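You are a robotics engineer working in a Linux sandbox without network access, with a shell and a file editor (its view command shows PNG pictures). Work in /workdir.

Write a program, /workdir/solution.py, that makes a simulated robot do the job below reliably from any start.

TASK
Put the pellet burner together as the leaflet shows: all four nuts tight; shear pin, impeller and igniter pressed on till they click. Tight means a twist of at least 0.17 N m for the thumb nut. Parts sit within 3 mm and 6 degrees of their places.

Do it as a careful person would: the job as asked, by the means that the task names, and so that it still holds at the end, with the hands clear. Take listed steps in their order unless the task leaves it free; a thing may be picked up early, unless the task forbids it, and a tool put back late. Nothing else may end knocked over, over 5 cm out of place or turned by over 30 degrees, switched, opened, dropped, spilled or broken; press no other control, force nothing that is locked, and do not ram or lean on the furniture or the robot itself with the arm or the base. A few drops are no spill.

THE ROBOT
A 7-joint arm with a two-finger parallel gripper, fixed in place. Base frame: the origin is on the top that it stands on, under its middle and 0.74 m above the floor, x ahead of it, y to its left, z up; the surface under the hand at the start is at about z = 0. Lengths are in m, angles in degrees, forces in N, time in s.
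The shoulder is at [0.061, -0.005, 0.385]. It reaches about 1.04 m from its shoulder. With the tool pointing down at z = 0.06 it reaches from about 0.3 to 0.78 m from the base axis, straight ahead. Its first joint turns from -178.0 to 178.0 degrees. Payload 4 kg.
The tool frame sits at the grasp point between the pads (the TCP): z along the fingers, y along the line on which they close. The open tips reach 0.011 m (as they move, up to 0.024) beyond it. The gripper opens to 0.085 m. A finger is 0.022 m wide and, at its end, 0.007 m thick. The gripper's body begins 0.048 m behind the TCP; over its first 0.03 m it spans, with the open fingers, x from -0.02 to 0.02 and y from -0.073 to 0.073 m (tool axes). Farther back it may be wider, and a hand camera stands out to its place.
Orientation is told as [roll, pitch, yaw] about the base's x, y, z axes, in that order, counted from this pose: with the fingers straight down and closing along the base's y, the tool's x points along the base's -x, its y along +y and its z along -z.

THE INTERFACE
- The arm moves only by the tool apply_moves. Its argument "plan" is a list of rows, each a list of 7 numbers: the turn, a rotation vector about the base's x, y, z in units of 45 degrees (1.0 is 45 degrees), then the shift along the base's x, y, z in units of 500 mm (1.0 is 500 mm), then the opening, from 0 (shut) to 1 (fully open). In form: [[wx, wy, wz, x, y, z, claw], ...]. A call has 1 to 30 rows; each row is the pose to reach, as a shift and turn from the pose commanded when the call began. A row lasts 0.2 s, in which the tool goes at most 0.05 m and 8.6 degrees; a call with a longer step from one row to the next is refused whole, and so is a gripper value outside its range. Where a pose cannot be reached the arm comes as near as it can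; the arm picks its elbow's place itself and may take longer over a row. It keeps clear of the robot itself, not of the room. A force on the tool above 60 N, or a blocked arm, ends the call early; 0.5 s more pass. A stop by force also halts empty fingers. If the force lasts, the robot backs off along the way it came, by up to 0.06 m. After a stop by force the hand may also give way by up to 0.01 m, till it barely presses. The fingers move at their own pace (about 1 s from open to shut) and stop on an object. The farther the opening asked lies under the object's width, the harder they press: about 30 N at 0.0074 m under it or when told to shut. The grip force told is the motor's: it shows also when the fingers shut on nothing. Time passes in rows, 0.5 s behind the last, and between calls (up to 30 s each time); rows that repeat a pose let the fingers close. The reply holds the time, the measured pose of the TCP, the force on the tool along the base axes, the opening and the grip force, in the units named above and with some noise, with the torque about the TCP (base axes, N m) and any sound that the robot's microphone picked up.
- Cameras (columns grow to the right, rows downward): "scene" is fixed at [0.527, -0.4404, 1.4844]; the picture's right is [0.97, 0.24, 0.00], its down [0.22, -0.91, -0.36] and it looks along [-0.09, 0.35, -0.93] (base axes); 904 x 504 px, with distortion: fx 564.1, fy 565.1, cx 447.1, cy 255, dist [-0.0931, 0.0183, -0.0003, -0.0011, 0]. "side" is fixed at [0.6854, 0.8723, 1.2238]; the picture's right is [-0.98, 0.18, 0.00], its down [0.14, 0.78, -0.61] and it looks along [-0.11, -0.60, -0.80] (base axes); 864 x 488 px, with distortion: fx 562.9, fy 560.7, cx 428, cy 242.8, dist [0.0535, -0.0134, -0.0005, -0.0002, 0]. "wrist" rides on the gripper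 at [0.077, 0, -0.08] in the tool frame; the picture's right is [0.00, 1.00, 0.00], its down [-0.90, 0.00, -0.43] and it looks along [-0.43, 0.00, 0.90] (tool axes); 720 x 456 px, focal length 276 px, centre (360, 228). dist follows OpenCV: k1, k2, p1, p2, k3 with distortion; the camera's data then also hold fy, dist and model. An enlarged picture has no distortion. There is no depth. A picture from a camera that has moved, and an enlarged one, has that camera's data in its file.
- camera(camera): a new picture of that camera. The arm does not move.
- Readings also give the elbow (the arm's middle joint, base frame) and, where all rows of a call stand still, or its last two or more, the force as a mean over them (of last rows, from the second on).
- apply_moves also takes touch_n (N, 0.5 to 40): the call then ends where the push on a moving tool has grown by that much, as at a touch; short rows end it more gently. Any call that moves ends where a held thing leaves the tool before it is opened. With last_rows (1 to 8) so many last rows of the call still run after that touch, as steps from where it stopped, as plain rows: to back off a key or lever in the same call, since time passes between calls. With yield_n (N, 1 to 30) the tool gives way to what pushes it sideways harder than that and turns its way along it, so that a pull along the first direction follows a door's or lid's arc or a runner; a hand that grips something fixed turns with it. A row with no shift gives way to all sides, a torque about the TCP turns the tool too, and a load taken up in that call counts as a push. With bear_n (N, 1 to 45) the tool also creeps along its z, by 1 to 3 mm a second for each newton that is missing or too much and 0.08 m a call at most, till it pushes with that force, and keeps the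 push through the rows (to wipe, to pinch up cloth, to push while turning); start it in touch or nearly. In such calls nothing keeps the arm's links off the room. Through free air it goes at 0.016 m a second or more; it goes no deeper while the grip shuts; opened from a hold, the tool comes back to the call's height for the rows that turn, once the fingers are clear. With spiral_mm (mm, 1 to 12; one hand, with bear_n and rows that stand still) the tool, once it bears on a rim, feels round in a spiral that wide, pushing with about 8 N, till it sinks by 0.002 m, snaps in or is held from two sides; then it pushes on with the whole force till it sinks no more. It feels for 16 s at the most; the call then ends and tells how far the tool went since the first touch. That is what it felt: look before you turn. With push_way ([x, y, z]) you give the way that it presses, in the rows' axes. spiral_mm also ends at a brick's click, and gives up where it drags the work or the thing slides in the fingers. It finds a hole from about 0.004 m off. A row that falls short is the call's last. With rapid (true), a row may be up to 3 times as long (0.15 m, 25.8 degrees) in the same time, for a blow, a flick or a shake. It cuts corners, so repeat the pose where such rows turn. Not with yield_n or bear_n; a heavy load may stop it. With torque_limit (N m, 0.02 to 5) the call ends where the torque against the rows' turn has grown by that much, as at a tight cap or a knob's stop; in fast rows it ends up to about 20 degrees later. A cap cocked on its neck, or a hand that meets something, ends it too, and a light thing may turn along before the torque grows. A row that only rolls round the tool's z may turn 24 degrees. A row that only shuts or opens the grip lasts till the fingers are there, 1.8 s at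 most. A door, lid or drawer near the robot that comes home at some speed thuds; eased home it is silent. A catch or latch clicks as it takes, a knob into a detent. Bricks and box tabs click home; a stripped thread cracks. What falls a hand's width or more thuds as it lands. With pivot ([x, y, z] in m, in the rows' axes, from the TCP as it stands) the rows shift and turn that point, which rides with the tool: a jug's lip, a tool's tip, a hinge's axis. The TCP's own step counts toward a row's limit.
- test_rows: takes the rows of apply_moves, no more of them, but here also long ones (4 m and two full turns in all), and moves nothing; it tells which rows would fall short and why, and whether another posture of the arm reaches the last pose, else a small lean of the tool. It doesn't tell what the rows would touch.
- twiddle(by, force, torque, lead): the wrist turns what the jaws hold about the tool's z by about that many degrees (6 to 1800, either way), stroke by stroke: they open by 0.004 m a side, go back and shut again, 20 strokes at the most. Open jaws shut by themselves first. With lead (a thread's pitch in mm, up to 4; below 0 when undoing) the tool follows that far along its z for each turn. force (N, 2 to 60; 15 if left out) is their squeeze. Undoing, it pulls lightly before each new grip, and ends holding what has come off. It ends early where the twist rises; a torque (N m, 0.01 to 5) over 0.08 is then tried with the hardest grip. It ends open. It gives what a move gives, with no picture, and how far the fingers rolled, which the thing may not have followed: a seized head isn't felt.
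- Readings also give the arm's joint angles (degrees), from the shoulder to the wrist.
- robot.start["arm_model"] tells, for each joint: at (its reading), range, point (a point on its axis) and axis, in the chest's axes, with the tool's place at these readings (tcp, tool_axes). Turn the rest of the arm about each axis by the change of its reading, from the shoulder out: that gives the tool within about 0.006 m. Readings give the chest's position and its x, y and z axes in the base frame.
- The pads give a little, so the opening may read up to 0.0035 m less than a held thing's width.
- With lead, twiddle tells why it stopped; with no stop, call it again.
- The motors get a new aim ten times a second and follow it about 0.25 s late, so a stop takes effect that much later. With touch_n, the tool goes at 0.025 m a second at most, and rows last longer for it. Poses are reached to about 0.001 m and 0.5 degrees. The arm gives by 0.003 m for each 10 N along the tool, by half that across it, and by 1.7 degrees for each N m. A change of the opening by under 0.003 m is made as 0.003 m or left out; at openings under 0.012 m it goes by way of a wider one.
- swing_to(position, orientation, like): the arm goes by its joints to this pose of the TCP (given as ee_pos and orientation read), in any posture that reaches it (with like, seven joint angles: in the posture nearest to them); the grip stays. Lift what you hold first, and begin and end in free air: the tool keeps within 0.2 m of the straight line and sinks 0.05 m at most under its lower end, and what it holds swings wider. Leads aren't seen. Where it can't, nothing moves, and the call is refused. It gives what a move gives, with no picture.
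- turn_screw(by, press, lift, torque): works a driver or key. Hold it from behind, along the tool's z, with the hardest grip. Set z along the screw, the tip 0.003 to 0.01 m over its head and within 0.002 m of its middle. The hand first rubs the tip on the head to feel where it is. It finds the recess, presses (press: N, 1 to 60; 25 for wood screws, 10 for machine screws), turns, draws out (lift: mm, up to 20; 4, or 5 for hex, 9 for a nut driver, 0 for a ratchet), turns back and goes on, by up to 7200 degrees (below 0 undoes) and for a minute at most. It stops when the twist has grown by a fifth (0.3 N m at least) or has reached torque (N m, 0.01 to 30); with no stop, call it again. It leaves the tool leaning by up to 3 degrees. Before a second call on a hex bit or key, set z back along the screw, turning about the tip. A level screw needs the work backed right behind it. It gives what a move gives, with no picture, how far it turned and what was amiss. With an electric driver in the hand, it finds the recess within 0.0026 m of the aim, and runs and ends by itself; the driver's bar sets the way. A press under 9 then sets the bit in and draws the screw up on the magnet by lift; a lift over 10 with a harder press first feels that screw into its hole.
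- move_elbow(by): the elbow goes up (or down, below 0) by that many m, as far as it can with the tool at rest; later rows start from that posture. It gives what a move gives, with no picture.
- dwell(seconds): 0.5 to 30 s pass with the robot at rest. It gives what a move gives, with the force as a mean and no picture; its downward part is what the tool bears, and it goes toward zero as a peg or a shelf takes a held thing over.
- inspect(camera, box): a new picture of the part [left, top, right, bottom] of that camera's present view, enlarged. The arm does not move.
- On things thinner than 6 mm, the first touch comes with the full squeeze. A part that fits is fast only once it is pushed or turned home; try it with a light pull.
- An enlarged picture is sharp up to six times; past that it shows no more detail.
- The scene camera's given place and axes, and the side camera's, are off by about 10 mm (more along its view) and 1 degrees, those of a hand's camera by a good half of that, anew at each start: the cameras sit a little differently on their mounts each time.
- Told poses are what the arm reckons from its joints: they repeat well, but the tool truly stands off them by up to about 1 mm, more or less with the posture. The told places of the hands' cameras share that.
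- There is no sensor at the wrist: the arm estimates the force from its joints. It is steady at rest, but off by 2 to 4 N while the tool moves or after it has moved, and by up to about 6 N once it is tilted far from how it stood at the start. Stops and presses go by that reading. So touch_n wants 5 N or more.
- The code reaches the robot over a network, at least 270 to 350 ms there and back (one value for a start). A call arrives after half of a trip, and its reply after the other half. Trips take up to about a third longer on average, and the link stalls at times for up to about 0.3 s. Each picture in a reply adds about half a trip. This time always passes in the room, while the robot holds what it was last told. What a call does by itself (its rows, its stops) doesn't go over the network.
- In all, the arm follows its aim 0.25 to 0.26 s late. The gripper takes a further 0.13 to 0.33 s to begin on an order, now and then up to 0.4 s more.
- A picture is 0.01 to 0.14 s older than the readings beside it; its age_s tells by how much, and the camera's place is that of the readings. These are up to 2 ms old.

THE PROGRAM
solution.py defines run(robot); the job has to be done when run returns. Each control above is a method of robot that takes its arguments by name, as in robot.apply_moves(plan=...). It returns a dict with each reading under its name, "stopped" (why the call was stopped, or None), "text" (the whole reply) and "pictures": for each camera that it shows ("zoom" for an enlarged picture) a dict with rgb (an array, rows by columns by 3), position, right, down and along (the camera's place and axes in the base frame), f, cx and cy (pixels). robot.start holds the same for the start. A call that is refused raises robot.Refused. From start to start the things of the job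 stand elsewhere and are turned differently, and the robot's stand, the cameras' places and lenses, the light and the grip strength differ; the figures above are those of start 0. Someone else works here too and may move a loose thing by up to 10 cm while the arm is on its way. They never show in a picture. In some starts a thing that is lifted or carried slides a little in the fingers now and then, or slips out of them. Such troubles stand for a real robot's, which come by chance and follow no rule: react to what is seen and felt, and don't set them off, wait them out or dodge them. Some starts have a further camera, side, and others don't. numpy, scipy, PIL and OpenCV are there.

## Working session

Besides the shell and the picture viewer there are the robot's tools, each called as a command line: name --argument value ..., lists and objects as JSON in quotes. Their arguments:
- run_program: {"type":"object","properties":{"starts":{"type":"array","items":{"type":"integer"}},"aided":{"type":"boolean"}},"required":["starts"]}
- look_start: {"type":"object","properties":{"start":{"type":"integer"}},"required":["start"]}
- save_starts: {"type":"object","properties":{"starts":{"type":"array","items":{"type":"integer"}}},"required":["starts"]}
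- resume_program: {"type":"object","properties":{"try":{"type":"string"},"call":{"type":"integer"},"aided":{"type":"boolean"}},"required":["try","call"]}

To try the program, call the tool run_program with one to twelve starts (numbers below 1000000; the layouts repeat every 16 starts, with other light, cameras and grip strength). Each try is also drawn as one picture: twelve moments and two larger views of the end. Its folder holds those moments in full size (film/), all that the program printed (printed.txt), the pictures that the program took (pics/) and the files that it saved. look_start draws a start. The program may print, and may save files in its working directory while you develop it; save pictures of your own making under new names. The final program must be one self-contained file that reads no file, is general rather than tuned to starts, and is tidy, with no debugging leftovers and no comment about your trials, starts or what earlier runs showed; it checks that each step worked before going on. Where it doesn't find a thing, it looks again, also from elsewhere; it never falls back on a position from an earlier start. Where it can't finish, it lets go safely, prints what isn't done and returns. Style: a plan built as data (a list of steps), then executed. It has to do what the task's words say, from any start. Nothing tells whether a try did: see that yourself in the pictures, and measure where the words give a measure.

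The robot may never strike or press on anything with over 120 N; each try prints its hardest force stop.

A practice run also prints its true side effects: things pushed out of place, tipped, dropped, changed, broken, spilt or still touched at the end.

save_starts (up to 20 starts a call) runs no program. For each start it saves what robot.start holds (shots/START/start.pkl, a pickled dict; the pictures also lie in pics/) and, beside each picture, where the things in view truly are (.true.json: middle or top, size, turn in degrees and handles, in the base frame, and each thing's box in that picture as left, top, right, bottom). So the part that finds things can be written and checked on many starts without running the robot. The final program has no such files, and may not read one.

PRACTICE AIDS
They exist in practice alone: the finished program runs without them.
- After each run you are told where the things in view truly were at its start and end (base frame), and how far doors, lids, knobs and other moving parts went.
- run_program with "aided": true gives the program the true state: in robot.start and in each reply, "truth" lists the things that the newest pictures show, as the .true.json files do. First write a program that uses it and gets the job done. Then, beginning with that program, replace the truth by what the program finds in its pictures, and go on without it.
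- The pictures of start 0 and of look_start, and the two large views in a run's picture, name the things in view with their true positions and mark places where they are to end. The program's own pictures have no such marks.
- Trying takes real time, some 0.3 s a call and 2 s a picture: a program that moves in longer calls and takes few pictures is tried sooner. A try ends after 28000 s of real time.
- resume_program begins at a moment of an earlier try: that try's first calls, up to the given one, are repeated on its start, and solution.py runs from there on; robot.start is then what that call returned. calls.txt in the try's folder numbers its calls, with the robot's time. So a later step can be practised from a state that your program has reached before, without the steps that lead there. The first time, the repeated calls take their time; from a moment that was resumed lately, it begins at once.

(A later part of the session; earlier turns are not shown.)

```bash
cd /workdir; cat src/c_parts.py src/c_z*.py
```

```text
# ---------------------------------------------------------------- the burner's parts (mm, origin under the middle)

DECK = 60.0      # height of the chassis' top, which is the origin of the chassis
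AXIS = -17.5     # the auger's line on the chassis
FAN_AT, POT_AT, IGNITER_AT = (-20.0, 60.8), (112.3, AXIS), (158.7, 27.7)
FAN_STUDS = [(FAN_AT[0] + d, FAN_AT[1] + d) for d in (-24.6, 24.6)]
POT_STUDS = [(POT_AT[0], AXIS + d) for d in (62.4, -62.4)]
LYING = pose(rotation=turn([0, 90, 0]))


def stud(r, height, x, y, foot=0.0):
    neck = height - 0.6 * r
    return [cylinder(r, foot, neck, x, y, show='s', n=12), cylinder(r, neck, height, x, y, show='t', n=12, top=0.65 * r)]


def corner_holes(z):
    return [line(circle(3.5, x, y, 12), z) for x in (-24.6, 24.6) for y in (-24.6, 24.6)]


def chassis_model():
    pieces = [box(-180.3, 180.3, -97.9, 97.9, -DECK, 0, show='t'), line(circle(20.3, *FAN_AT, 20), 0),
              line(circle(32.7, *POT_AT, 20), 0), line(circle(5.8, *IGNITER_AT, 20), 0),
              box(-52.1, 76.2, AXIS - 16.6, AXIS + 16.6, 0, 4.7, show='t'),
              box(-72.2, -55.3, AXIS - 17.1, AXIS + 17.1, 0, 7, show='t')]
    for side, fan, pot in zip((-1, 1), FAN_STUDS, POT_STUDS):
        def span(a, b):
            return sorted((AXIS + side * a, AXIS + side * b))
        pieces += stud(4, 16.1, -145.6, AXIS + side * 36.1) + stud(2.5, 46, *fan) + stud(2.5, 17.2, *pot)
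        pieces += [box(-52.1, 76.2, *span(16.6, 20.6), 0, 17.4, show='s'),
                   loft(rect(-52.1, 76.2, *span(16.6, 20.6)), 17.4, rect(-52.1, 76.2, *span(16.6, 18.7)), 21.2,
                        show='t'),
                   box(-54.9, -51.4, *span(21, 26.5), 0, 8, show=''), box(75.4, 78.9, *span(21, 26.5), 0, 8, show='')]
        pieces += [box(x - 12, x + 12, *sorted((side * 97.9, side * 121)), -DECK, 7 - DECK, show='') for x in (-130, 130)]
    return Model(pieces)


def fan_model():
    return Model([box(-30, 30, -30, 30, 0, 25, 'dark'), line(circle(26.9, n=32), 25),
                  cylinder(9.8, 24, 25.2, colour='blue', show='t')] + corner_holes(25))


def guard_model():
    rings = [line(circle(r), 6.8) for r in (21.4, 18.8, 14.4, 11.7)]
    return Model([box(-30, 30, -30, 30, 0, 6.8, 'blue', 'fs'), line(square(30), 8)] + rings + corner_holes(8))


def pot_model():
    return Model([cylinder(27.9, 0, 5, show='f', n=32, top=31.1), cylinder(31.1, 5, 59.3, 0, 0, 'dark', 'st', 32),
                  line(circle(28, n=32), 59.3), box(-12, 12, -74.2, 74.2, 45, 48, 'dark', 'ft')]
                 + [line(circle(3.6, 0, y, 12), 48) for y in (-62.3, 62.3)])


def nut_model():
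    return Model([cylinder(6.6, 0, 11.8, colour='yellow', show='fs'), cylinder(12.6, 11.8, 23, colour='yellow', n=12),
                  line(circle(2.8, n=12), 23)])


def bearing_model():
    return Model([box(-5.9, 5.9, -15, 15, 0, 12, 'white'), box(-5.9, 5.9, -15, -6.9, 12, 27.6, 'white', 'st'),
                  box(-5.9, 5.9, 6.9, 15, 12, 27.6, 'white', 'st')])


def motor_model():
    coupling = [box(21.4, 56, -10, 10, 5.8, 12.5, 'grey', 'fs'), line(circle(3.3, 43.1, 0, 12), 12.5)]
    for side in (-1, 1):
        wall, lip = (rect(21.4, 56, *sorted((side * inner, side * 10))) for inner in (6.7, 8.1))
        coupling += [loft(wall, 12.5, wall, 21.9, show='s'), loft(wall, 21.9, lip, 24.7, show='st')]
    return Model([box(-21.8, 21.8, -46.1, 46.1, 0, 3.9, 'grey', 't'), box(-21.4, 21.4, -24.3, 24.3, 3.9, 38.4, 'grey', 'so'),
                  box(-19.75, 19.75, -8, 21.8, 38.4, 58.3, 'grey', 'st'), box(-13.5, 13.5, -23.4, -8, 40, 55.7, 'orange', 'o'),
                  cylinder(8, 58.3, 62.5, 0, 6, 'yellow'), *stud(2.5, 74.6, 0, 6, 62.5), *coupling,
                  line(circle(5, 0, -36.2, 12), 3.9), line(circle(5, 0, 36.2, 12), 3.9)])


def auger_model():
    """Its origin is the middle of the pin hole; it lies along x."""
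    pieces = [box(-11.8, 15.9, -6, 6, -5.9, 5.9, 'grey'), cylinder(5.9, 15.9, 174.4, 0, 0, 'grey', 'st').moved(LYING),
              line(circle(3.3, n=12), 5.9), line(circle(3.3, n=12), -5.9, -1)]
    turns = np.linspace(0, 5, 101)
    out = np.c_[0 * turns, np.cos(2 * np.pi * turns), np.sin(2 * np.pi * turns)]
    for start in (51.9, 54.0):
        rim = (13.9 * out + np.outer(start + 24 * turns, [1, 0, 0])) * MM
        pieces.append(Piece(np.hstack([rim[:-1], rim[1:], out[:-1], out[1:], np.zeros((100, 1))])))
    return Model(pieces)


def impeller_model():
    blade = box(7, 26.3, -7.15, 7.15, -0.9, 0.9, 'white').moved(pose([0, 0, 4.3 * MM], turn([30, 0, 0])))
    return Model(rounded([(8.1, 0), *fillet(8.1, 22, 2.3)], 'white') + [blade.moved(pose(yaw=60 * k)) for k in range(6)])


def pin_model():
    shaft = rounded([(1.5, 0), (2.4, 1.4), (2.4, 18)], show='fso')
    return Model(shaft + rounded([(9, 18), *fillet(9, 31.1, 2.2)], 'red', 'fso'))


def igniter_model():
    rod = rounded([(3, 0), (4.6, 1.8), (4.6, 48.2)], show='fso')
    return Model(rod + rounded([(8.55, 48.2), (8.55, 72.4), (5.1, 76.4)], 'white', 'fso') + [line(circle(5.1), 76.4)])


def cover_model():
    return Model([box(-62.1, 62.1, -24.4, 24.4, 36.4, 39.3, 'red', 't'), box(-62.1, 62.1, -24.4, -21.5, 0, 39.2, 'red', 'fs'),
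                  box(-62.1, 62.1, 21.5, 24.4, 0, 39.2, 'red', 'fs'), box(-50.1, -18.3, -15.9, 15.9, 39.3, 46.8, show='st'),
                  line(square(13.2, -34.2), 46.8)])


def spreader_model():
    return Model([cylinder(26.2, 0, 8.5, show='fs'), cylinder(31.2, 8.5, 11.6), cylinder(27.4, 31.8, 42.1, colour='steel', n=32),
                  cylinder(27, 42.1, 46, colour='steel', show='', top=8), cylinder(20, 11.6, 31.8, show='')])


def funnel_model():
    return Model([loft(square(10.8), 0, square(12.2), 9, show='f'), loft(square(14.2), 9, square(26), 32, show=''),
                  box(-26.1, 26.1, -26.1, 26.1, 32, 46.1, 'grey', 'ft'), line(square(24), 46.1)])


def block_model():
    return Model([box(-39.9, 39.9, -20.1, 20.1, 0, 56, 'wood')])


def rest_model():
    """The low wooden rest of the auger."""
    return Model([box(-85.5, 85.5, -22.5, 22.5, 0, 6, 'wood', 't'), box(-78.5, -56.5, -22.5, 22.5, 6, 14, 'wood', 't')])


def mug_model():
    return Model([cylinder(38.5, 0, 94, colour='yellow'), line(circle(35), 94)])


def leaflet_model():
    sheet = box(-210, 210, 0, 299, -2, 0, show='t').moved(pose([0, 0, 6 * MM], turn([60, 0, 0])))
    return Model([sheet, box(-210, 210, 0, 190, 0, 6, show=''), box(-210, 210, 140, 190, 6, 235, show='')])


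def base_model():
    """The robot's own foot, plate, column and mast."""
    return Model([cylinder(122, 0, 69), box(-127, 122, -131, 217, 69, 103), cylinder(55, 103, 430, 60, 0, n=12),
                  cylinder(52, 103, 120, -55, 168, n=12), cylinder(38, 120, 900, -55, 168, n=12)])


def room_model():
    """The table that the chassis is screwed to, and the wall behind it."""
    return Model([box(-650, 650, -425, 450, -DECK - 300, -DECK), box(-1200, 1200, 450, 900, -DECK, 1500)])


def at_mm(x, y, z):
    return pose(np.array([x, y, z]) * MM)


IN_STAND = {'igniter': at_mm(-20, 0, 8), 'pin': at_mm(20, 0, 38)}
CHASSIS, LEAFLET, BASE, ROOM = chassis_model(), leaflet_model(), base_model(), room_model()
MAST, MUG_HANDLE = Model([cylinder(58, 120, 1100, -55, 168, n=12)]), Model([cylinder(72, 15, 85, n=12)])


def hand_boxes(opening):
    """Boxes (x0, x1, y0, y1, z0, z1; mm in the tool frame) round the hand and wrist at this opening (m)."""
    half, tip = opening / MM / 2, tip_reach(opening) / MM
    knuckle = 57 + 0.39 * half
    finger = [(-11, 11, half, half + 7.5, tip - 20, tip), (-11, 11, half, half + 13, tip - 38, tip - 20),
              (-14, 14, half + 3, half + 24, tip - 48, tip - 38), (-20, 20, half + 2, half + 31, tip - 62, tip - 48),
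              (-20, 20, 0, knuckle, -95, min(tip - 62, -48))]
    mirrored = [(x0, x1, -y1, -y0, z0, z1) for x0, x1, y0, y1, z0, z1 in finger]
    body = [(-40, 40, -42, 42, -142, -68), (-47, 47, -47, 47, -355, -142), (30, 108, -24, 24, -122, -68),
            (-64, -30, -28, 28, -135, -68), (30, 88, -52, 52, -180, -135)]
    return np.array(finger + mirrored + body)


def tip_reach(opening):
    """How far the finger tips stand beyond the tool point at this opening."""
    return (np.sqrt(57.15 ** 2 - (opening / MM / 2 - 4.9) ** 2) - 32.4) * MM


@functools.cache
def finger_model(opening):
    return Model([box(*b, show='') for b in hand_boxes(opening)[[0, 1, 2, 3, 5, 6, 7, 8]]])


# ---------------------------------------------------------------- kinds of things and how to hold them

ANY_WAY, SQUARE, ALONG_X, ALONG_Y = tuple(range(0, 360, 10)), (0, 90, 180, 270), (0, 180), (90, 270)


@dataclass
class Grip:
    """Pads that close to width along one of the headings, on centre, their tips depth below it (mm, part's frame)."""
    width: float
    centre: tuple
    depth: float
    headings: tuple
    cost: float = 0.0
    slides: tuple = (0,)           # other places for the pads along the faces
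    roll: int = 18                 # how far the hand may come leaning over one finger
    lean: int = 180                # how far it may lean about the line between the pads
    span: float = 0.0              # how much of the part's length the pads have to cover
    frames: tuple = (np.eye(4),)   # the places on the part at which all this holds


def auger_grips():
    """By its square end, or across two flights wherever they are uppermost."""
    along_flight = tuple(pose([angle / 15 * MM, 0, 0], turn([angle, 0, 0])) for angle in range(-270, 90, 5))
    faces = (np.eye(4), pose(rotation=turn([90, 0, 0])))
    return (Grip(12, (19, 0, 0), 4, ALONG_Y, slides=(0, -3, 3, -6, 6), roll=6, span=20, frames=faces),
            Grip(26, (95, 0, 10.4), 3.6, (22, 202), 1, roll=6, lean=0, frames=along_flight))


@dataclass(eq=False)
class Kind:
    name: str
    model: Model
    colour: str
    period: int            # the turn after which it looks and fits the same; 0 if it is round
    usual: float           # how well a clear picture of it matches
    balance: tuple = ()    # its centre of mass, in mm
    grips: tuple = ()
    count: int = 1
    rolls: bool = False    # whether it may lie rolled about its length, and fits upside down too

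    def alike(self):
        """The turns with which it sits in its place as well."""
        yaws = ANY_WAY if self.period <= 60 else range(0, 360, self.period)
        return [pose(yaw=yaw) for yaw in yaws] + [pose(rotation=turn([180, 0, 0]))] * self.rolls

    def rests(self):
        """The poses in which it can lie on a level surface, from upright to upside down."""
        if not self.grips:
            return [np.eye(4)]
        if self.rolls:
            return [pose(-self.model.wire[:, 2].min() * UP, turn([roll, 0, 0])) for roll in (0, 30, -30, 60, -60, 90)]
        points, rests = self.model.wire, {}
        for normal in np.unique(ConvexHull(points).equations[:, :3].round(3), axis=0):
            tilt, side = np.degrees([np.arccos(np.clip(-normal[2], -1, 1)), np.arctan2(normal[1], normal[0])])
            T = pose(rotation=turn([0, tilt, 0])) @ pose(yaw=-side * (1 < tilt < 179))
            lying, (x, y, _) = apply(T, points) / MM, apply(T, self.balance)
            foot = cv2.convexHull(np.float32(lying[lying[:, 2] < lying[:, 2].min() + 0.4, :2]))
            if cv2.pointPolygonTest(foot, (x, y), True) > -1 and cv2.arcLength(foot, True) > 20:
                T = T if self.period else pose(rotation=turn([0, tilt, 0]))
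                key = round(tilt / 12), round(wrap(side + 1, self.period or 1) / 25) * (6 < tilt < 174)
                rests.setdefault(key, []).append((cv2.contourArea(foot), shifted(T, -lying[:, 2].min() * MM * UP)))
        return [max(rests[key], key=lambda rest: rest[0])[1] for key in sorted(rests)]


KINDS = {kind.name: kind for kind in (
    Kind('fan', fan_model(), 'dark', 90, 0.72, (0, 0, 12), (Grip(60, (0, 0, 16), 8, SQUARE, slides=(0, -17, 17)),)),
    Kind('pot', pot_model(), 'dark', 180, 0.8, (0, 0, 28), (Grip(62.2, (0, 0, 54.5), 6.5, ANY_WAY, roll=12),)),
    Kind('guard', guard_model(), 'blue', 90, 0.75, (0, 0, 4), (Grip(60, (0, 0, 5), 3, SQUARE, slides=(0, -21, 21), roll=0),)),
    Kind('nut', nut_model(), 'yellow', 0, 0.8, (0, 0, 15),
         (Grip(24.7, (0, 0, 17.4), 8, ANY_WAY), Grip(13.2, (0, 0, 5), 5, ANY_WAY, 1, roll=0)), count=4),
    Kind('bearing', bearing_model(), 'white', 180, 0.7, (0, 0, 12),
         (Grip(11.8, (0, 0, 17), 7.5, ALONG_X, 0.3), Grip(30, (0, 0, 19), 8.5, ALONG_Y))),
    Kind('motor', motor_model(), 'grey', 360, 0.76, (2, 0, 25),
         (Grip(49.4, (0, 0, 29), 10, ALONG_Y), Grip(42.8, (0, 0, 32), 6.5, ALONG_X, 0.5))),
    Kind('auger', auger_model(), 'steel', 360, 0.54, (88, 0, 0), auger_grips(), rolls=True),
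    Kind('impeller', impeller_model(), 'white', 60, 0.74, (0, 0, 8),
         (Grip(16.2, (0, 0, 16), 5.8, ANY_WAY, roll=6), Grip(52.6, (0, 0, 4.3), 5, tuple(range(0, 360, 60)), 4, roll=0))),
    Kind('pin', pin_model(), 'red', 0, 0.82, (0, 0, 22),
         (Grip(18, (0, 0, 24.5), 5, ANY_WAY, roll=6), Grip(4.8, (0, 0, 8), 7, ANY_WAY, 1, roll=0))),
    Kind('igniter', igniter_model(), 'white', 0, 0.8, (0, 0, 47), (Grip(17.2, (0, 0, 62), 9, ANY_WAY, roll=6),)),
    Kind('cover', cover_model(), 'red', 360, 0.88, (0, 0, 27),
         (Grip(48.8, (0, 0, 30), 10, ALONG_Y, slides=(0, -15, 15, -30, 30, -45, 45)),
          Grip(31.8, (-34.2, 0, 44), 3.7, ALONG_X, 1.5, roll=6))),
    Kind('spreader', spreader_model(), 'steel', 0, 0.72, (0, 0, 22),
         (Grip(54.8, (0, 0, 37), 8, ANY_WAY, roll=12), Grip(62.4, (0, 0, 10), 6, ANY_WAY, 3, roll=0))),
    Kind('funnel', funnel_model(), 'grey', 90, 0.8, (0, 0, 28),
         (Grip(52.2, (0, 0, 39), 8, SQUARE, slides=(0, -12, 12)), Grip(23.5, (0, 0, 4), 4, SQUARE, 2, roll=0))),
    Kind('stand', block_model(), 'wood', 360, 0.8),
    Kind('rest', rest_model(), 'wood', 360, 0.6),
    Kind('mug', mug_model(), 'yellow', 0, 0.7))}


def filled_stand(names):
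    """The wooden stand as it looks with these parts in it."""
    parts = [piece.moved(IN_STAND[name]) for name in names for piece in KINDS[name].model.pieces]
    return Model(KINDS['stand'].model.pieces + parts)
```

```bash
cd /workdir; cat src/d_vision.py src/d_w_search.py
```

```text
# ---------------------------------------------------------------- pictures and fitting

WRIST_CAMERA = pose([0.077, 0, -0.07935], np.array([[0, -0.90275, -0.43016], [1, 0, 0], [0, -0.43016, 0.90275]]))
WRIST_F, WRIST_SIZE = 276.1, np.array([720.0, 456.0])


class Camera:
    """The wrist camera, whose true place is its told place moved by mount."""

    def __init__(self, told, mount, opening, f=WRIST_F, centre=WRIST_SIZE / 2, size=WRIST_SIZE):
        self.told, self.tool = told, told @ inverse(WRIST_CAMERA)
        self.f, self.centre, self.size = f, centre, size
        self.fingers = (finger_model(round(opening, 3)), self.tool)
        self.set_mount(mount)

    def set_mount(self, mount):
        self.camera = self.told @ mount
        self.eye = self.camera[:3, 3]

    def local(self, points):
        return (points - self.eye) @ self.camera[:3, :3]

    def project(self, points):
        q = self.local(points)
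        return q[..., :2] / np.maximum(q[..., 2:], 1e-3) * self.f + self.centre

    def pixel(self, point):
        """The size of a pixel at this point."""
        return max(self.local(point)[2], 0.02) / self.f

    def inside(self, uv, margin=2):
        return np.all((uv > margin) & (uv < self.size - margin), axis=-1)

    def on_level(self, uv, z):
        rays = np.c_[(uv - self.centre) / self.f, np.ones(len(uv))] @ self.camera[:3, :3].T
        return self.eye + rays * ((z - self.eye[2]) / np.minimum(rays[:, 2:], -1e-3))

    def sees(self, points, others=()):
        """Which points lie in the picture and behind neither the fingers nor the other (model, pose) pairs."""
        seen = self.inside(self.project(points))
        for (model, T), grow in [(self.fingers, 1 * MM)] + [(other, -0.25 * MM) for other in others]:
            back = inverse(T)
            eye, local = apply(back, self.eye), apply(back, points)
            ways = unit(local - eye)
            near = seen & (np.linalg.norm(np.cross(ways, model.middle - eye), axis=1) < model.radius + 2 * MM)
            if near.any():
                seen[near] = ~model.hides(eye, local[near], grow)
        return seen


class View(Camera):
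    """A wrist picture."""

    def __init__(self, picture, mount, opening):
        axes = np.stack([picture['right'], picture['down'], picture['along']], 1)
        self.rgb = np.asarray(picture['rgb'])
        super().__init__(pose(picture['position'], Rotation.from_matrix(axes).as_matrix()), mount, opening, picture['f'],
                         np.array([picture['cx'], picture['cy']]), np.array(self.rgb.shape[1::-1]))
        self.fields = {}

    def log(self):
        return cv2.GaussianBlur(np.log(self.rgb.astype(np.float32) + 20), (0, 0), 0.7)

    def slope(self, axis):
        return cv2.Sobel(self.log, cv2.CV_32F, 1 - axis, axis, scale=0.125)

    def grain(self):
        return float(np.median(np.linalg.norm(self.slope(0)[::3, ::3], axis=2))) + 0.002

    def directions(self):
        """At each pixel: the edge's direction as a doubled-angle vector, and how clear the edge is."""
        gx, gy = self.slope(0), self.slope(1)
        xx, yy, xy = (gx * gx).sum(2), (gy * gy).sum(2), (gx * gy).sum(2)
        return np.dstack([xx - yy, 2 * xy, xx + yy]) / (xx + yy + (3 * self.grain) ** 2)[..., None]

    def covered(self, things, margin=2):
        """A mask of the pixels that the (model, pose) pairs cover."""
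        mask = np.zeros(self.rgb.shape[:2], np.uint8)
        for model, T in things:
            for solid in model.solids:
                corners = apply(T, solid.corners)
                if self.local(corners)[:, 2].max() > 0.02:
                    uv = np.clip(self.project(corners), -20000, 20000)
                    cv2.fillConvexPoly(mask, cv2.convexHull(np.int32(uv)), 1)
        return cv2.dilate(mask, np.ones((2 * margin + 1,) * 2, np.uint8)) > 0

    def field(self, blur):
        """The edges' directions, blurred over that many pixels and without those of the fingers."""
        blur = round(1.2 ** round(np.log(max(blur, 0.6)) / np.log(1.2)), 2)
        if blur not in self.fields:
            blurred = cv2.GaussianBlur(self.directions, (0, 0), blur)
            self.fields[blur] = blurred[..., :2] / (0.6 * blurred[..., 2:] + 0.4) * ~self.covered([self.fingers])[..., None]
        return self.fields[blur]


def sample(image, u, v):
    return cv2.remap(image, np.float32(u - 0.5), np.float32(v - 0.5), cv2.INTER_LINEAR)


def outline(model, T, view, gap, others=None):
    """Points (in the model's frame) every gap along the edges that the view shows, and the edges' normals in the
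    picture.  With others None, only the model itself may hide them."""
    eye, e = apply(inverse(T), view.eye), model.edges
    first, second = (((eye - e[:, :3]) * e[:, k:k + 3]).sum(1) > 0 for k in (6, 9))
    e = e[np.where(e[:, 12] > 0, first != second, first | second)]
    along = e[:, 3:6] - e[:, :3]
    length = np.linalg.norm(np.cross(along, unit(eye - e[:, :3])), axis=1) + 1e-9
    ends = np.cumsum(length)
    marks = np.arange(gap / 2, ends[-1], gap)
    index = np.searchsorted(ends, marks)
    points = e[index, 3:6] - along[index] * ((ends[index] - marks) / length[index])[:, None]
    keep = ~model.hides(eye, points)
    if others is not None:
        keep &= view.sees(apply(T, points), others)
    points, along = points[keep], unit(along[index][keep])
    way = unit(view.project(apply(T, points + 1e-4 * along)) - view.project(apply(T, points)))
    return points, np.c_[-way[:, 1], way[:, 0]]


def doubled(normals):
    return np.c_[normals[:, 0] ** 2 - normals[:, 1] ** 2, 2 * normals[:, 0] * normals[:, 1]]


def scan(model, T, shifts, view, blur, gap, others=None):
    """How well the model's edges match the picture at pose T moved by each of the shifts (1 is perfect)."""
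    points, normals = outline(model, T, view, gap, others)
    if len(points) < 5:
        return np.zeros(len(shifts))
    q = np.float32(view.local(apply(T, points)))
    directions = view.field(blur / view.pixel(apply(T, model.middle)))
    wanted, scores = np.float32(doubled(normals) - doubled(normals).mean(0)).ravel(), []
    for part in np.array_split(np.float32(shifts @ view.camera[:3, :3]), len(shifts) // 2000 + 1):
        scale = view.f / np.maximum(q[:, 2] + part[:, 2:], 1e-3)
        u, v = ((q[:, k] + part[:, k:k + 1]) * scale + view.centre[k] for k in (0, 1))
        scores.append(sample(directions, u, v).reshape(len(part), -1) @ wanted / len(points))
    return np.concatenate(scores)


def grid(*spans, step):
    """All points within plus or minus the spans."""
    axes = [np.arange(-int(span / step), int(span / step) + 1) * step for span in spans]
    return np.stack(np.meshgrid(*axes, indexing='ij'), -1).reshape(-1, len(spans))


def find_edges(view, uv, normals, reach):
    """Offset along each normal to the likeliest edge within reach pixels, and how clear that edge is."""
    steps = np.arange(-np.ceil(reach) - 1, np.ceil(reach) + 1.1, 0.5)
    across = np.c_[normals[:, 1], -normals[:, 0]]
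    spots = uv[:, None] + normals[:, None] * steps[:, None]
    profile = sum(sample(view.log, *np.moveaxis(spots + k * across[:, None], 2, 0)) for k in (-1.5, 0, 1.5)) / 3
    slope = np.linalg.norm(profile[:, 2:] - profile[:, :-2], axis=2)
    before, here, after, steps = slope[:, :-2], slope[:, 1:-1], slope[:, 2:], steps[2:-2]
    merit = np.where((here >= before) & (here > after), np.sqrt(here) * np.exp(-1.4 * (steps / reach) ** 2), 0)
    best = (np.arange(len(uv)), merit.argmax(1))
    bend = np.minimum(before[best] - 2 * here[best] + after[best], -1e-9)
    clear = np.clip((here[best] - 1.5 * view.grain) / (8 * view.grain), 0, 1) * (merit[best] > 0)
    return steps[best[1]] + np.clip(0.25 * (before[best] - after[best]) / bend, -0.5, 0.5), clear


def edge_misses(model, T, view, reach, others):
    """Edge points, the normals of their planes of sight, how far beside them the picture's edges lie, weights."""
    pixel = view.pixel(apply(T, model.middle))
    gap = max(3 * pixel, model.radius / 60)
    points, normals = outline(model, T, view, gap, others)
    if len(points) == 0:
        return np.zeros((0, 3)), np.zeros((0, 3)), np.zeros(0), np.zeros(0)
    points = apply(T, points)
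    uv, depth = view.project(points), view.local(points)[:, 2]
    offset, clear = find_edges(view, uv, normals, max(reach / pixel, 1.8))
    lateral = np.c_[normals, -((uv - view.centre) / view.f * normals).sum(1)] @ view.camera[:3, :3].T
    noise = 0.15 * MM + 0.2 * depth / view.f
    return points, lateral, offset * depth / view.f, clear * gap / (5 * MM) / noise ** 2


def robust_solve(J, miss, weight, scale, stiffness, strain):
    """Least squares that disregards misses well beyond scale, with a spring on each unknown."""
    step = np.zeros(J.shape[1])
    for soft in (4, 2, 1, 1, 1):
        w = weight / (1 + ((miss - J @ step) / (soft * scale)) ** 2) ** 2
        step = np.linalg.solve(J.T @ (J * w[:, None]) + np.diag(stiffness), J.T @ (w * miss) - stiffness * strain)
    return step


def spread(x, y, z, roll, pitch, yaw):
    """How far a fit may stray from its first guess: mm along and degrees about three axes."""
    return np.r_[np.array([x, y, z]) * MM, np.radians([roll, pitch, yaw])]


def refine(model, T, views, stray, reaches, others=(), axes=np.eye(3), guess=None, pivot=None):
    """Moves pose T until the model's edges lie on those of the views; stray tells how far from guess, in axes."""
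    guess = T if guess is None else guess
    pivot = model.middle if pivot is None else pivot
    for reach in reaches:
        found = [edge_misses(model, T, view, reach * MM, others) for view in views]
        points, lateral, miss, weight = (np.concatenate(column) for column in zip(*found))
        centre = apply(T, pivot)
        J = np.hstack([lateral @ axes, np.cross(points - centre, lateral) @ axes])
        strain = np.r_[(centre - apply(guess, pivot)) @ axes, np.radians(turn_of(T @ inverse(guess))) @ axes]
        scale = max(0.4 * reach * MM, 0.7 * min(view.pixel(centre) for view in views))
        step = robust_solve(J, miss, weight, scale, 1 / stray ** 2, strain)
        T = shifted(turned(T, np.degrees(axes @ step[3:]), centre), axes @ step[:3])
    return T


def match(model, T, views, others=()):
    """The share of the model's visible edges that the views bear out, and the share of them that is visible."""
    hits, seen, whole = 0.0, 0, 0
    for view in views:
        pixel = view.pixel(apply(T, model.middle))
        gap = max(2 * pixel, model.radius / 60)
        points, normals = outline(model, T, view, gap)
        shown = view.sees(apply(T, points), others)
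        whole += len(points)
        if shown.any():
            uv, normals = view.project(apply(T, points[shown])), normals[shown]
            slack = max(0.35 * MM / pixel, 0.9)
            offset, clear = find_edges(view, uv, normals, 2.5 * slack)
            uv = uv + normals * offset[:, None]
            facing = (unit(sample(view.field(0.8), uv[:, :1], uv[:, 1:])[:, 0]) * doubled(normals)).sum(1)
            hits += (np.minimum(2 * clear, 1) * (facing > 0.75) * np.exp(-0.5 * (offset / slack) ** 2)).sum()
            seen += shown.sum()
    return hits / max(seen, 1), seen / max(whole, 1)


def fit_chassis(view, guess, reach):
    """The chassis' pose in one view whose camera may be off, within about reach of the guess."""
    shifts = grid(reach, reach, reach, step=reach / 7)
    best = shifts[scan(CHASSIS, guess, shifts, view, reach / 10, 8 * MM, ()).argmax()]
    return refine(CHASSIS, shifted(guess, best), [view], spread(10, 10, 10, 1.5, 1.5, 2), (6, 5, 4, 3, 2, 1.5, 1, 1))


def find_chassis(view):
    """The likeliest pose of the chassis in a view from high above, and how well it matches."""
    below = view.on_level(view.centre[None], DECK * MM)[0]
    shifts = grid(0.6, 0.6, 0, step=0.01)
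    shifts = shifts[view.inside(view.project(below + shifts), 20)]
    trials = []
    for yaw in range(0, 360, 3):
        scores = scan(CHASSIS, pose(below, yaw=yaw), shifts, view, 5 * MM, 22 * MM)
        trials.append((scores.max(), pose(below + shifts[scores.argmax()], yaw=yaw)))
    trials.sort(key=lambda trial: -trial[0])
    places = [T @ pose(yaw=half) for _, T in trials[:12] for half in (0, 180)]
    fits = [refine(CHASSIS, T, [view], spread(20, 20, 15, 0.7, 0.7, 5), (14, 10, 7, 5, 3, 3)) for T in places]
    return max(((T, np.prod(np.power(match(CHASSIS, T, [view]), [1, 0.3]))) for T in fits), key=lambda fit: fit[1])


def calibrate(views, fits):
    """The level chassis' pose and the camera's offset from its told place that explain the chassis' fits best."""
    marks = grid(0.16, 0.08, 0, step=0.04)
    shown = [view.inside(view.project(apply(T, marks))) for view, T in zip(views, fits)]
    seen = [view.local(apply(T, marks[keep])) for view, T, keep in zip(views, fits, shown)]

    def unpack(x):
        return pose([x[0], x[1], DECK * MM], yaw=x[2]), pose(x[3:6], turn(x[6:9]))

    def misses(x):
        chassis, mount = unpack(x)
        rows = [x[3:6] / 0.02, x[6:9] / 2]
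        for view, keep, q in zip(views, shown, seen):
            p = apply(inverse(view.told @ mount) @ chassis, marks[keep])
            rows.append(((p[:, :2] / p[:, 2:] - q[:, :2] / q[:, 2:]) / 0.004).ravel())
        return np.concatenate(rows)

    return unpack(least_squares(misses, np.r_[fits[0][:2, 3], yaw_of(fits[0]), np.zeros(6)], x_scale='jac',
                                loss='soft_l1', f_scale=0.5).x)
# ---------------------------------------------------------------- finding things on the table

HUES = {'table': (0, 0), 'grey': (-0.145, 0.13), 'yellow': (0, -0.46), 'red': (0.8, 0.06), 'blue': (-0.57, 0.53),
        'wood': (0.12, -0.16)}


def colour_masks(view, table):
    """A mask for each colour name; table holds points that show the bare table for the most part."""
    smooth = cv2.GaussianBlur(np.log(view.rgb.astype(np.float32) + 12), (0, 0), 1.5)
    uv = view.project(table)
    smooth -= np.median(sample(smooth, uv[:, :1], uv[:, 1:])[:, 0], 0)
    light, hue = smooth[..., 1], smooth[..., ::2] - smooth[..., 1:2]
    nearest = np.argmin([np.linalg.norm(hue - np.float32(value), axis=2) for value in HUES.values()], 0)
    masks = {name: nearest == k for k, name in enumerate(HUES)}
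    masks['grey'] |= masks['table'] & (np.abs(light) > 0.9)
    masks['dark'], masks['white'] = masks['grey'] & (light < -0.3), masks['grey'] & (light > 0.1)
    masks['steel'] = masks['grey'] & (light > -0.8)
    masks['orange'] = masks['red'] | masks['yellow'] | masks['wood']
    return masks


def mask_at(mask, uv):
    column, row = np.clip(uv, 0, np.array(mask.shape[::-1]) - 1).astype(int).T
    return mask[row, column]


def colour_match(model, T, view, masks, others):
    """The share of the model's coloured faces that has the right colour in the view."""
    eye = apply(inverse(T), view.eye)
    points = model.low + (model.high - model.low) * np.random.default_rng(0).random((400, 3))
    entry = model.entry(eye, points)
    shown = np.isfinite(entry.min(1)) & view.sees(apply(T, points), others)
    colours = np.array([solid.colour or '' for solid in model.solids])[entry.argmin(1)][shown]
    uv = view.project(apply(T, points[shown]))
    right = sum(mask_at(masks[colour], uv[colours == colour]).sum() for colour in set(colours) - {''})
    return right / max((colours != '').sum(), 1)


def search(kind, model, rest, view, masks, spots, others):
    """Likely poses, with their scores, of a part that lies like rest with its middle over one of the spots."""
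    middle = apply(rest, model.middle)
    grown = cv2.morphologyEx(np.uint8(masks[kind.colour]), cv2.MORPH_OPEN, np.ones((3, 3), np.uint8))
    grown = cv2.dilate(grown, np.ones((7 + 6 * (tilt_of(rest) > 1),) * 2, np.uint8)) > 0
    spots = spots[mask_at(grown, view.project(spots + middle[2] * UP))]
    cells = np.unique(np.floor(spots / [0.08, 0.08, 0.05]), axis=0, return_inverse=True)[1]
    yaws = np.arange(0, max(kind.period, 1) if abs(rest[2, 2]) > 0.99 else 360, min(15, 0.42 / model.radius))
    trials = []
    for cell in set(cells):
        here = spots[cells == cell]
        centre, best = here.mean(0), []
        for yaw in yaws:
            T = pose(centre, yaw=yaw) @ shifted(rest, -middle * [1, 1, 0])
            scores = scan(model, T, here - centre, view, 1.6 * MM, model.radius / 10)
            best.append((scores.max(), shifted(T, here[scores.argmax()] - centre)))
        trials += sorted(best, key=lambda trial: -trial[0])[:3]
    found = []
    for _, T in sorted(trials, key=lambda trial: -trial[0])[:6 + 3 * kind.count]:
        T = refine(model, T, [view], spread(5, 5, 1, 0.5, 0.5, 8), (4, 3, 2, 2), others)
        hit, seen = match(model, T, [view], others)
        found.append((hit / kind.usual * min(1, seen / 0.75) * colour_match(model, T, view, masks, others) ** 0.5, T))
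    return found


def find_leaflet(chassis, views):
    """It stands behind the fan's side of the chassis and faces it."""
    shifts = grid(0.25, 0.07, 0, step=0.005) @ chassis[:3, :3].T
    sheet, trials = apply(chassis @ at_mm(0, 240, -DECK), LEAFLET.wire), []
    views = sorted(views, key=lambda view: -view.sees(sheet, [(BASE, np.eye(4))]).sum())[:2]
    for yaw in range(-12, 13, 2):
        T = chassis @ at_mm(0, 240, -DECK) @ pose(yaw=yaw)
        scores = sum(scan(LEAFLET, T, shifts, view, 3 * MM, 8 * MM) for view in views)
        trials.append((scores.max(), shifted(T, shifts[scores.argmax()])))
    T = max(trials, key=lambda trial: trial[0])[1]
    return refine(LEAFLET, T, views, spread(10, 10, 0.1, 0.01, 0.01, 3), (8, 6, 4, 3))
```

```bash
cd /workdir; cat src/e_arm.py src/g_hand.py
```

```text
# ---------------------------------------------------------------- the arm

FINGERS_DOWN = np.diag([-1.0, 1.0, -1.0])
FULL_OPENING = 0.085
WRIST_LENGTH, UPPER_ARM, FOREARM, ARM_RADIUS = 0.3095, 0.4208, 0.3144, 0.055
NEAREST, FARTHEST = 0.2455, 0.727     # from the shoulder to the wrist


class Trouble(Exception):
    """Something did not go as meant; the step is taken up anew."""


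class Kinematics:
    """The arm with its elbow up."""

    def __init__(self, start):
        model, chest = start['arm_model'], np.array(start['chest position'])
        self.at = np.array(model['at'])
        self.points, self.axes = np.array(model['point']) + chest, unit(model['axis'])
        self.tool = pose(np.array(model['tcp']) + chest, Rotation.from_matrix(np.array(model['tool_axes']).T).as_matrix())
        self.shoulder = np.r_[self.points[0, :2], self.points[1, 2]]

    def forward(self, joints):
        """The tool's pose, and a point on each joint's axis with its direction."""
        R, t, points, axes = np.eye(3), np.zeros(3), np.zeros((7, 3)), np.zeros((7, 3))
        for j in range(7):
            points[j], axes[j] = R @ self.points[j] + t, R @ self.axes[j]
            R = R @ turn(self.axes[j] * (joints[j] - self.at[j]))
            t = points[j] - R @ self.points[j]
        return pose(t, R) @ self.tool, points, axes

    def bearing(self, point):
        return np.degrees(np.arctan2(point[1] - self.shoulder[1], point[0] - self.shoulder[0]))

    def stretch(self, T):
        """Distance from the shoulder to the wrist."""
        return np.linalg.norm(T[:3, 3] - WRIST_LENGTH * T[:3, 2] - self.shoulder)

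    def posture(self, T):
        """Joint angles for this tool pose, or for the nearest one within reach; the joints' ranges are not heeded."""
        wrist = T[:3, 3] - WRIST_LENGTH * T[:3, 2]
        a, b, d = UPPER_ARM, FOREARM, np.clip(self.stretch(T), 0.2, 0.73)
        lean = np.arccos(unit(wrist - self.shoulder)[2]) - np.arccos((a * a + d * d - b * b) / (2 * a * d))
        elbow = np.pi - np.arccos((a * a + b * b - d * d) / (2 * a * b))
        joints = np.array([self.bearing(wrist), np.degrees(lean), 0, np.degrees(elbow), 0, 0, 0])
        M = self.forward(joints)[0][:3, :3].T @ T[:3, :3]
        joints[4:] = -np.degrees([np.arctan2(-M[1, 2], -M[0, 2]), -np.arccos(np.clip(M[2, 2], -1, 1)),
                                  np.arctan2(-M[2, 1], M[2, 0])])
        return joints

    def strain(self, T):
        """How near this tool pose takes the arm to its limits: 0 at ease, inf beyond them."""
        d = self.stretch(T)
        if not NEAREST < d < FARTHEST:
            return np.inf
        q = np.abs(self.posture(T))
        if q[0] > 150 or q[4] > 100 or not 5 < q[5] < 110 or q[6] > 165:
            return np.inf
        excess = [(NEAREST + 0.018 - d) / 0.01, (d - FARTHEST + 0.03) / 0.018, (q[4] - 45) / 40, (13 - q[5]) / 6,
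                  (q[6] - 115) / 32]
        return q[6] / 400 + (np.maximum(excess, 0) ** 2).sum()

    def lift_strain(self, T):
        """The strain at this pose and on the way straight up from it."""
        below = self.shoulder[2] - (T[2, 3] - WRIST_LENGTH * T[2, 2])
        return max(self.strain(T), self.strain(shifted(T, np.clip(below, 0, 0.1) * UP)))

    def way(self, A, B):
        """Tool poses from A to B as all joints turn evenly."""
        first, last = self.posture(A), self.posture(B)
        count = int(np.abs((last - first) / [3, 3, 3, 3, 8, 8, 12]).max()) + 2
        return [A, *(self.forward(joints)[0] for joints in np.linspace(first, last, count)[1:-1]), B]

    def within_reach(self, T):
        """The pose moved in or out until the arm reaches it."""
        outward = heading(self.bearing(T[:3, 3] - WRIST_LENGTH * T[:3, 2]))
        for _ in range(40):
            d = self.stretch(T)
            T = shifted(T, outward * 0.005 * (int(d < NEAREST) - int(d > FARTHEST)))
        return T


def hand_pose(place, camera_side, lean=0.0):
    """The tool at place, fingers down, its camera on the side of that heading, the fingers leaning towards it."""
    return pose(place, turn([0, 0, camera_side + 180]) @ turn([0, lean, 0]) @ FINGERS_DOWN)


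def between(A, B, share):
    return pose(A[:3, 3] + share * (B[:3, 3] - A[:3, 3]), turn(share * turn_of(B @ inverse(A))) @ A[:3, :3])


def strides(path, step, angle):
    """Poses along a path, evenly spaced so that no stride is longer than step or angle."""
    costs = [max(apart(A, B) / step, angle_between(A, B) / angle, 1e-6) for A, B in zip(path, path[1:])]
    ends = np.cumsum(costs)
    marks = np.linspace(0, ends[-1], int(np.ceil(ends[-1])) + 1)[1:]
    legs = np.minimum(np.searchsorted(ends, marks), len(costs) - 1)
    return [between(path[k], path[k + 1], 1 - (ends[k] - mark) / costs[k]) for k, mark in zip(legs, marks)]


class Arm:
    """Moves and readings, in the frame of the wrist camera's told poses."""

    def __init__(self, robot):
        self.robot, self.kinematics = robot, Kinematics(robot.start)
        self.mount, self.offset, self.opening = np.eye(4), np.zeros(3), robot.start['grip_width']
        self.told = ''
        self.note(robot.start)

    def note(self, reply):
        rotation = Rotation.from_euler('xyz', reply['orientation'], degrees=True).as_matrix() @ FINGERS_DOWN
        self.aim = self.tool = pose(np.array(reply['ee_pos']) + self.offset, rotation)
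        self.reply, self.stopped, self.joints = reply, reply['stopped'], np.array(reply['joint angles'])
        self.width, self.force = reply['grip_width'], np.array(reply['force'])
        self.told += reply['text'].lower()
        return reply

    def was_told(self, *words):
        """Whether a reply has held one of these words since told was last emptied."""
        return any(word in self.told for word in words)

    def call(self, control, **arguments):
        try:
            return self.note(getattr(self.robot, control)(**arguments))
        except self.robot.Refused as refusal:
            raise Trouble(f'{control} was refused: {refusal}')

    def send(self, poses, **options):
        """One call through these poses.  The commanded pose is not told, so it is kept track of as aim."""
        share = float(np.clip(self.opening / FULL_OPENING, 0, 1))
        turns = [turn_of(T @ inverse(self.aim)) for T in poses]
        rows = [[*map(float, w / 45), *map(float, (T[:3, 3] - self.aim[:3, 3]) / 0.5), share] for w, T in zip(turns, poses)]
        self.call('apply_moves', plan=rows, **options)
        self.aimed_at(poses[-1])

    def aimed_at(self, T):
        if not self.stopped and apart(self.tool, T) < 1.5 * MM:
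            self.aim = between(T, self.tool, 0.2)

    def follow(self, path, step=0.045, angle=8.0, **options):
        """Goes along the poses of a path; False if the move was stopped."""
        poses = strides([self.aim, *path], step, angle)
        while poses:
            turned = [angle_between(self.aim, T) > 160 for T in poses[:30]]
            count = turned.index(True) if any(turned) else len(turned)
            self.send(poses[:count], **options)
            if self.stopped:
                return False
            poses = strides([self.aim, *poses[count:]], step * 1.05, angle * 1.05) if poses[count:] else []
        return True

    def go(self, path, **options):
        if not self.follow(path, **options):
            raise Trouble(f'a move was stopped: {self.stopped}')

    def swing(self, T):
        """Goes by the joints, into the posture with the elbow up."""
        angles = Rotation.from_matrix(T[:3, :3] @ FINGERS_DOWN).as_euler('xyz', degrees=True)
        try:
            self.note(self.robot.swing_to(position=(T[:3, 3] - self.offset).tolist(), orientation=angles.tolist(),
                                          like=self.kinematics.posture(T).tolist()))
        except self.robot.Refused:
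            self.follow(self.kinematics.way(self.aim, T)[1:])
        if self.stopped:
            raise Trouble(f'a swing was stopped: {self.stopped}')

    def grip(self, opening):
        self.opening = opening
        self.send([self.aim])

    def view(self, picture):
        view = View(picture, self.mount, self.width)
        change = 0.3 * (view.tool[:3, 3] - self.tool[:3, 3])
        self.offset, self.tool, self.aim = self.offset + change, shifted(self.tool, change), shifted(self.aim, change)
        return view

    def enlarged(self, low, high):
        return self.robot.inspect(camera='wrist', box=[float(v) for v in (*low, *high)])['pictures']['zoom']

    def look(self, points=None, margin=0.0):
        """A wrist picture, enlarged round the given points if there are any."""
        if points is not None:
            camera = Camera(self.tool @ WRIST_CAMERA, self.mount, self.width)
            uv, room = camera.project(points), margin / np.maximum(camera.local(points)[:, 2:], 0.02) * WRIST_F
            low, high = np.clip((uv - room).min(0), 0, WRIST_SIZE), np.clip((uv + room).max(0), 0, WRIST_SIZE)
            half = WRIST_SIZE / min(5.0, (WRIST_SIZE / np.maximum(high - low, 1)).min()) / 2
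            if half[0] < 0.43 * WRIST_SIZE[0]:
                middle = np.clip((low + high) / 2, half, WRIST_SIZE - half)
                return self.view(self.enlarged(middle - half, middle + half))
        return self.view(self.robot.camera(camera='wrist')['pictures']['wrist'])

    def panorama(self):
        """The whole wrist picture at twice its size, put together from four enlargements."""
        half = WRIST_SIZE / 2
        tiles = [[self.enlarged(half * (x, y), half * (x + 1, y + 1)) for x in (0, 1)] for y in (0, 1)]
        return self.view({**tiles[0][0], 'rgb': np.vstack([np.hstack([tile['rgb'] for tile in row]) for row in tiles])})
# ---------------------------------------------------------------- moving among the things

LOOSE_HEIGHT = 0.105     # no loose thing is taller
TRAVEL_ROOM = 0.02
SNAG = 16.0              # N by which a lift may grow heavier


def raised(T, height):
    return shifted(T, max(0.0, height - T[2, 3]) * UP)


class Hand(Arm):
    """The arm with the bench round it and the thing that it carries (load, at in_hand in the tool's frame)."""

    def __init__(self, robot):
        self.bench = self.load = self.in_hand = self.load_width = None
        super().__init__(robot)

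    def note(self, reply):
        super().note(reply)
        if self.load:
            self.load.pose = self.tool @ self.in_hand
        return reply

    def holds(self):
        return self.reply['grip_force'] > 5 and -5 * MM < self.width - self.load_width < 9 * MM

    def hold(self):
        return Hold(None, inverse(self.in_hand), self.load_width)

    def room(self, tool):
        """How far the arm, the hand and its load stay from everything else with the tool there."""
        bench, load = self.bench, self.load
        gaps = [bench.hand_gap(tool, self.width, [load], TRAVEL_ROOM), bench.arm_gap(tool)]
        if load:
            gaps.append(gap(bounds(load.kind.model), tool @ self.in_hand, bench.obstacles([load]), TRAVEL_ROOM))
        return min(gaps)

    def hang(self, tool):
        """How far the hand and its load reach below the tool point."""
        points = (hand_boxes(self.width) * MM)[:, CORNER_PICKS].reshape(-1, 3)
        if self.load:
            points = np.vstack([points, apply(self.in_hand, self.load.kind.model.corners)])
        return -(points @ tool[2, :3]).min()

    def route(self, goal):
        """The lowest way that passes over everything: poses to rise through, to swing through and to come down through."""
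        kinematics, routes = self.kinematics, []
        heights = LOOSE_HEIGHT + max(self.hang(self.aim), self.hang(goal)) + np.array([0, 0.03, 0.06, 0.09, 0.13, 0.17, 0.22, 0.28])
        for outward, height in itertools.product((0, -0.12, 0.1, -0.25), heights):
            tops = [kinematics.within_reach(raised(T, height)) for T in (self.aim, goal)]
            ends = [kinematics.within_reach(shifted(T, outward * heading(kinematics.bearing(T[:3, 3])))) for T in tops]
            way = kinematics.way(*ends)
            aside = [T for top, end in zip(tops, ends) if outward for T in strides([end, top], 0.03, 90)]
            least = min(map(self.room, way + aside))
            if outward or min(T[2, 3] - self.hang(T) for T in way) < LOOSE_HEIGHT - 0.015:
                least = min(least, TRAVEL_ROOM / 2)
            legs = int(abs(kinematics.posture(way[-1])[0] - kinematics.posture(way[0])[0]) / 65) + 1
            swings = [way[k] for k in np.linspace(0, len(way) - 1, legs + 1).astype(int)[1:]]
            routes.append((least, [tops[0], ends[0]], swings, tops[1]))
            if least >= (TRAVEL_ROOM / 2 if outward else TRAVEL_ROOM):
                break
        least, *legs = max(routes, key=lambda route: route[0])
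        if least < 2 * MM:
            raise Trouble('there is no free way')
        return legs

    def travel(self, goal, **options):
        """Goes up, over and down to the goal; the options hold for the way down."""
        if np.linalg.norm((goal - self.aim)[:2, 3]) > 0.02 or angle_between(goal, self.aim) > 12:
            rise, swings, top = self.route(goal)
            if apart(rise[-1], self.aim) > 2 * MM:
                self.go([raised(self.aim, min(rise[0][2, 3], self.aim[2, 3] + 0.06)), *rise])
            for T in swings:
                self.swing(T)
            if apart(self.aim, goal) > 0.04:
                self.go([top, raised(goal, min(top[2, 3], goal[2, 3] + 0.035))])
        self.go([goal], **options)

    def lift_off(self):
        """Lifts the load clear of where it lies; from under the robot's plate it is drawn out sideways.
        False if it is caught on something."""
        rises, model = [z * UP for z in np.arange(0.008, 0.11, 0.015)], self.load.kind.model
        path = [shifted(self.aim, rises[3])]

        def room(aside):
            poses = [shifted(self.aim, aside + rise) for rise in rises]
            reached = np.isfinite(self.kinematics.strain(poses[0]))
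            return min(map(self.room, poses[1:])) + self.room(poses[0]) + self.room(between(self.aim, poses[0], 0.6)) + reached

        if min(gap(bounds(model), shifted(self.load.pose, rise), [(BASE, np.eye(4))], 0.01) for rise in rises) < 5 * MM:
            aside = max((length * heading(angle) for length in (0.03, 0.06) for angle in range(0, 360, 30)), key=room)
            path = [shifted(self.aim, shift) for shift in (rises[0], rises[0] + aside, rises[3] + aside)]
        return self.follow(path, step=0.005, touch_n=SNAG)

    def settle(self, T):
        """Takes out what the tool stands beside T."""
        for _ in range(3):
            miss = (T[:3, 3] - self.tool[:3, 3]) * [1, 1, 0]
            if np.linalg.norm(miss) > 0.4 * MM:
                self.go([shifted(self.aim, 0.55 * miss)])

    def viewpoint(self, place, distance, attempt=0):
        """A free tool pose whose camera looks at place from about that far; each attempt is from another side."""
        options, bearing = [], self.kinematics.bearing(place)
        for side, lean, extra in itertools.product(range(-90, 91, 30), (25.5, 12, 0, 40), (0, 0.06, 0.13)):
            T = hand_pose([0, 0, 0], bearing + side, lean)
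            camera = T @ WRIST_CAMERA
            wanted = shifted(T, place - (distance + extra) * camera[:3, 2] - camera[:3, 3])
            T = self.kinematics.within_reach(raised(wanted, LOOSE_HEIGHT + 0.03))
            cost = abs(side - (0, 60, -60)[attempt % 3]) / 90 + abs(lean - 25.5) / 30 + (extra + apart(T, wanted)) / 0.05
            options.append((cost + self.kinematics.strain(T), T))
        best = cheapest(options, lambda T: (0 if self.room(T) >= TRAVEL_ROOM else np.inf, None))
        if best is None:
            raise Trouble('there is nowhere to look from')
        return best[1]
```

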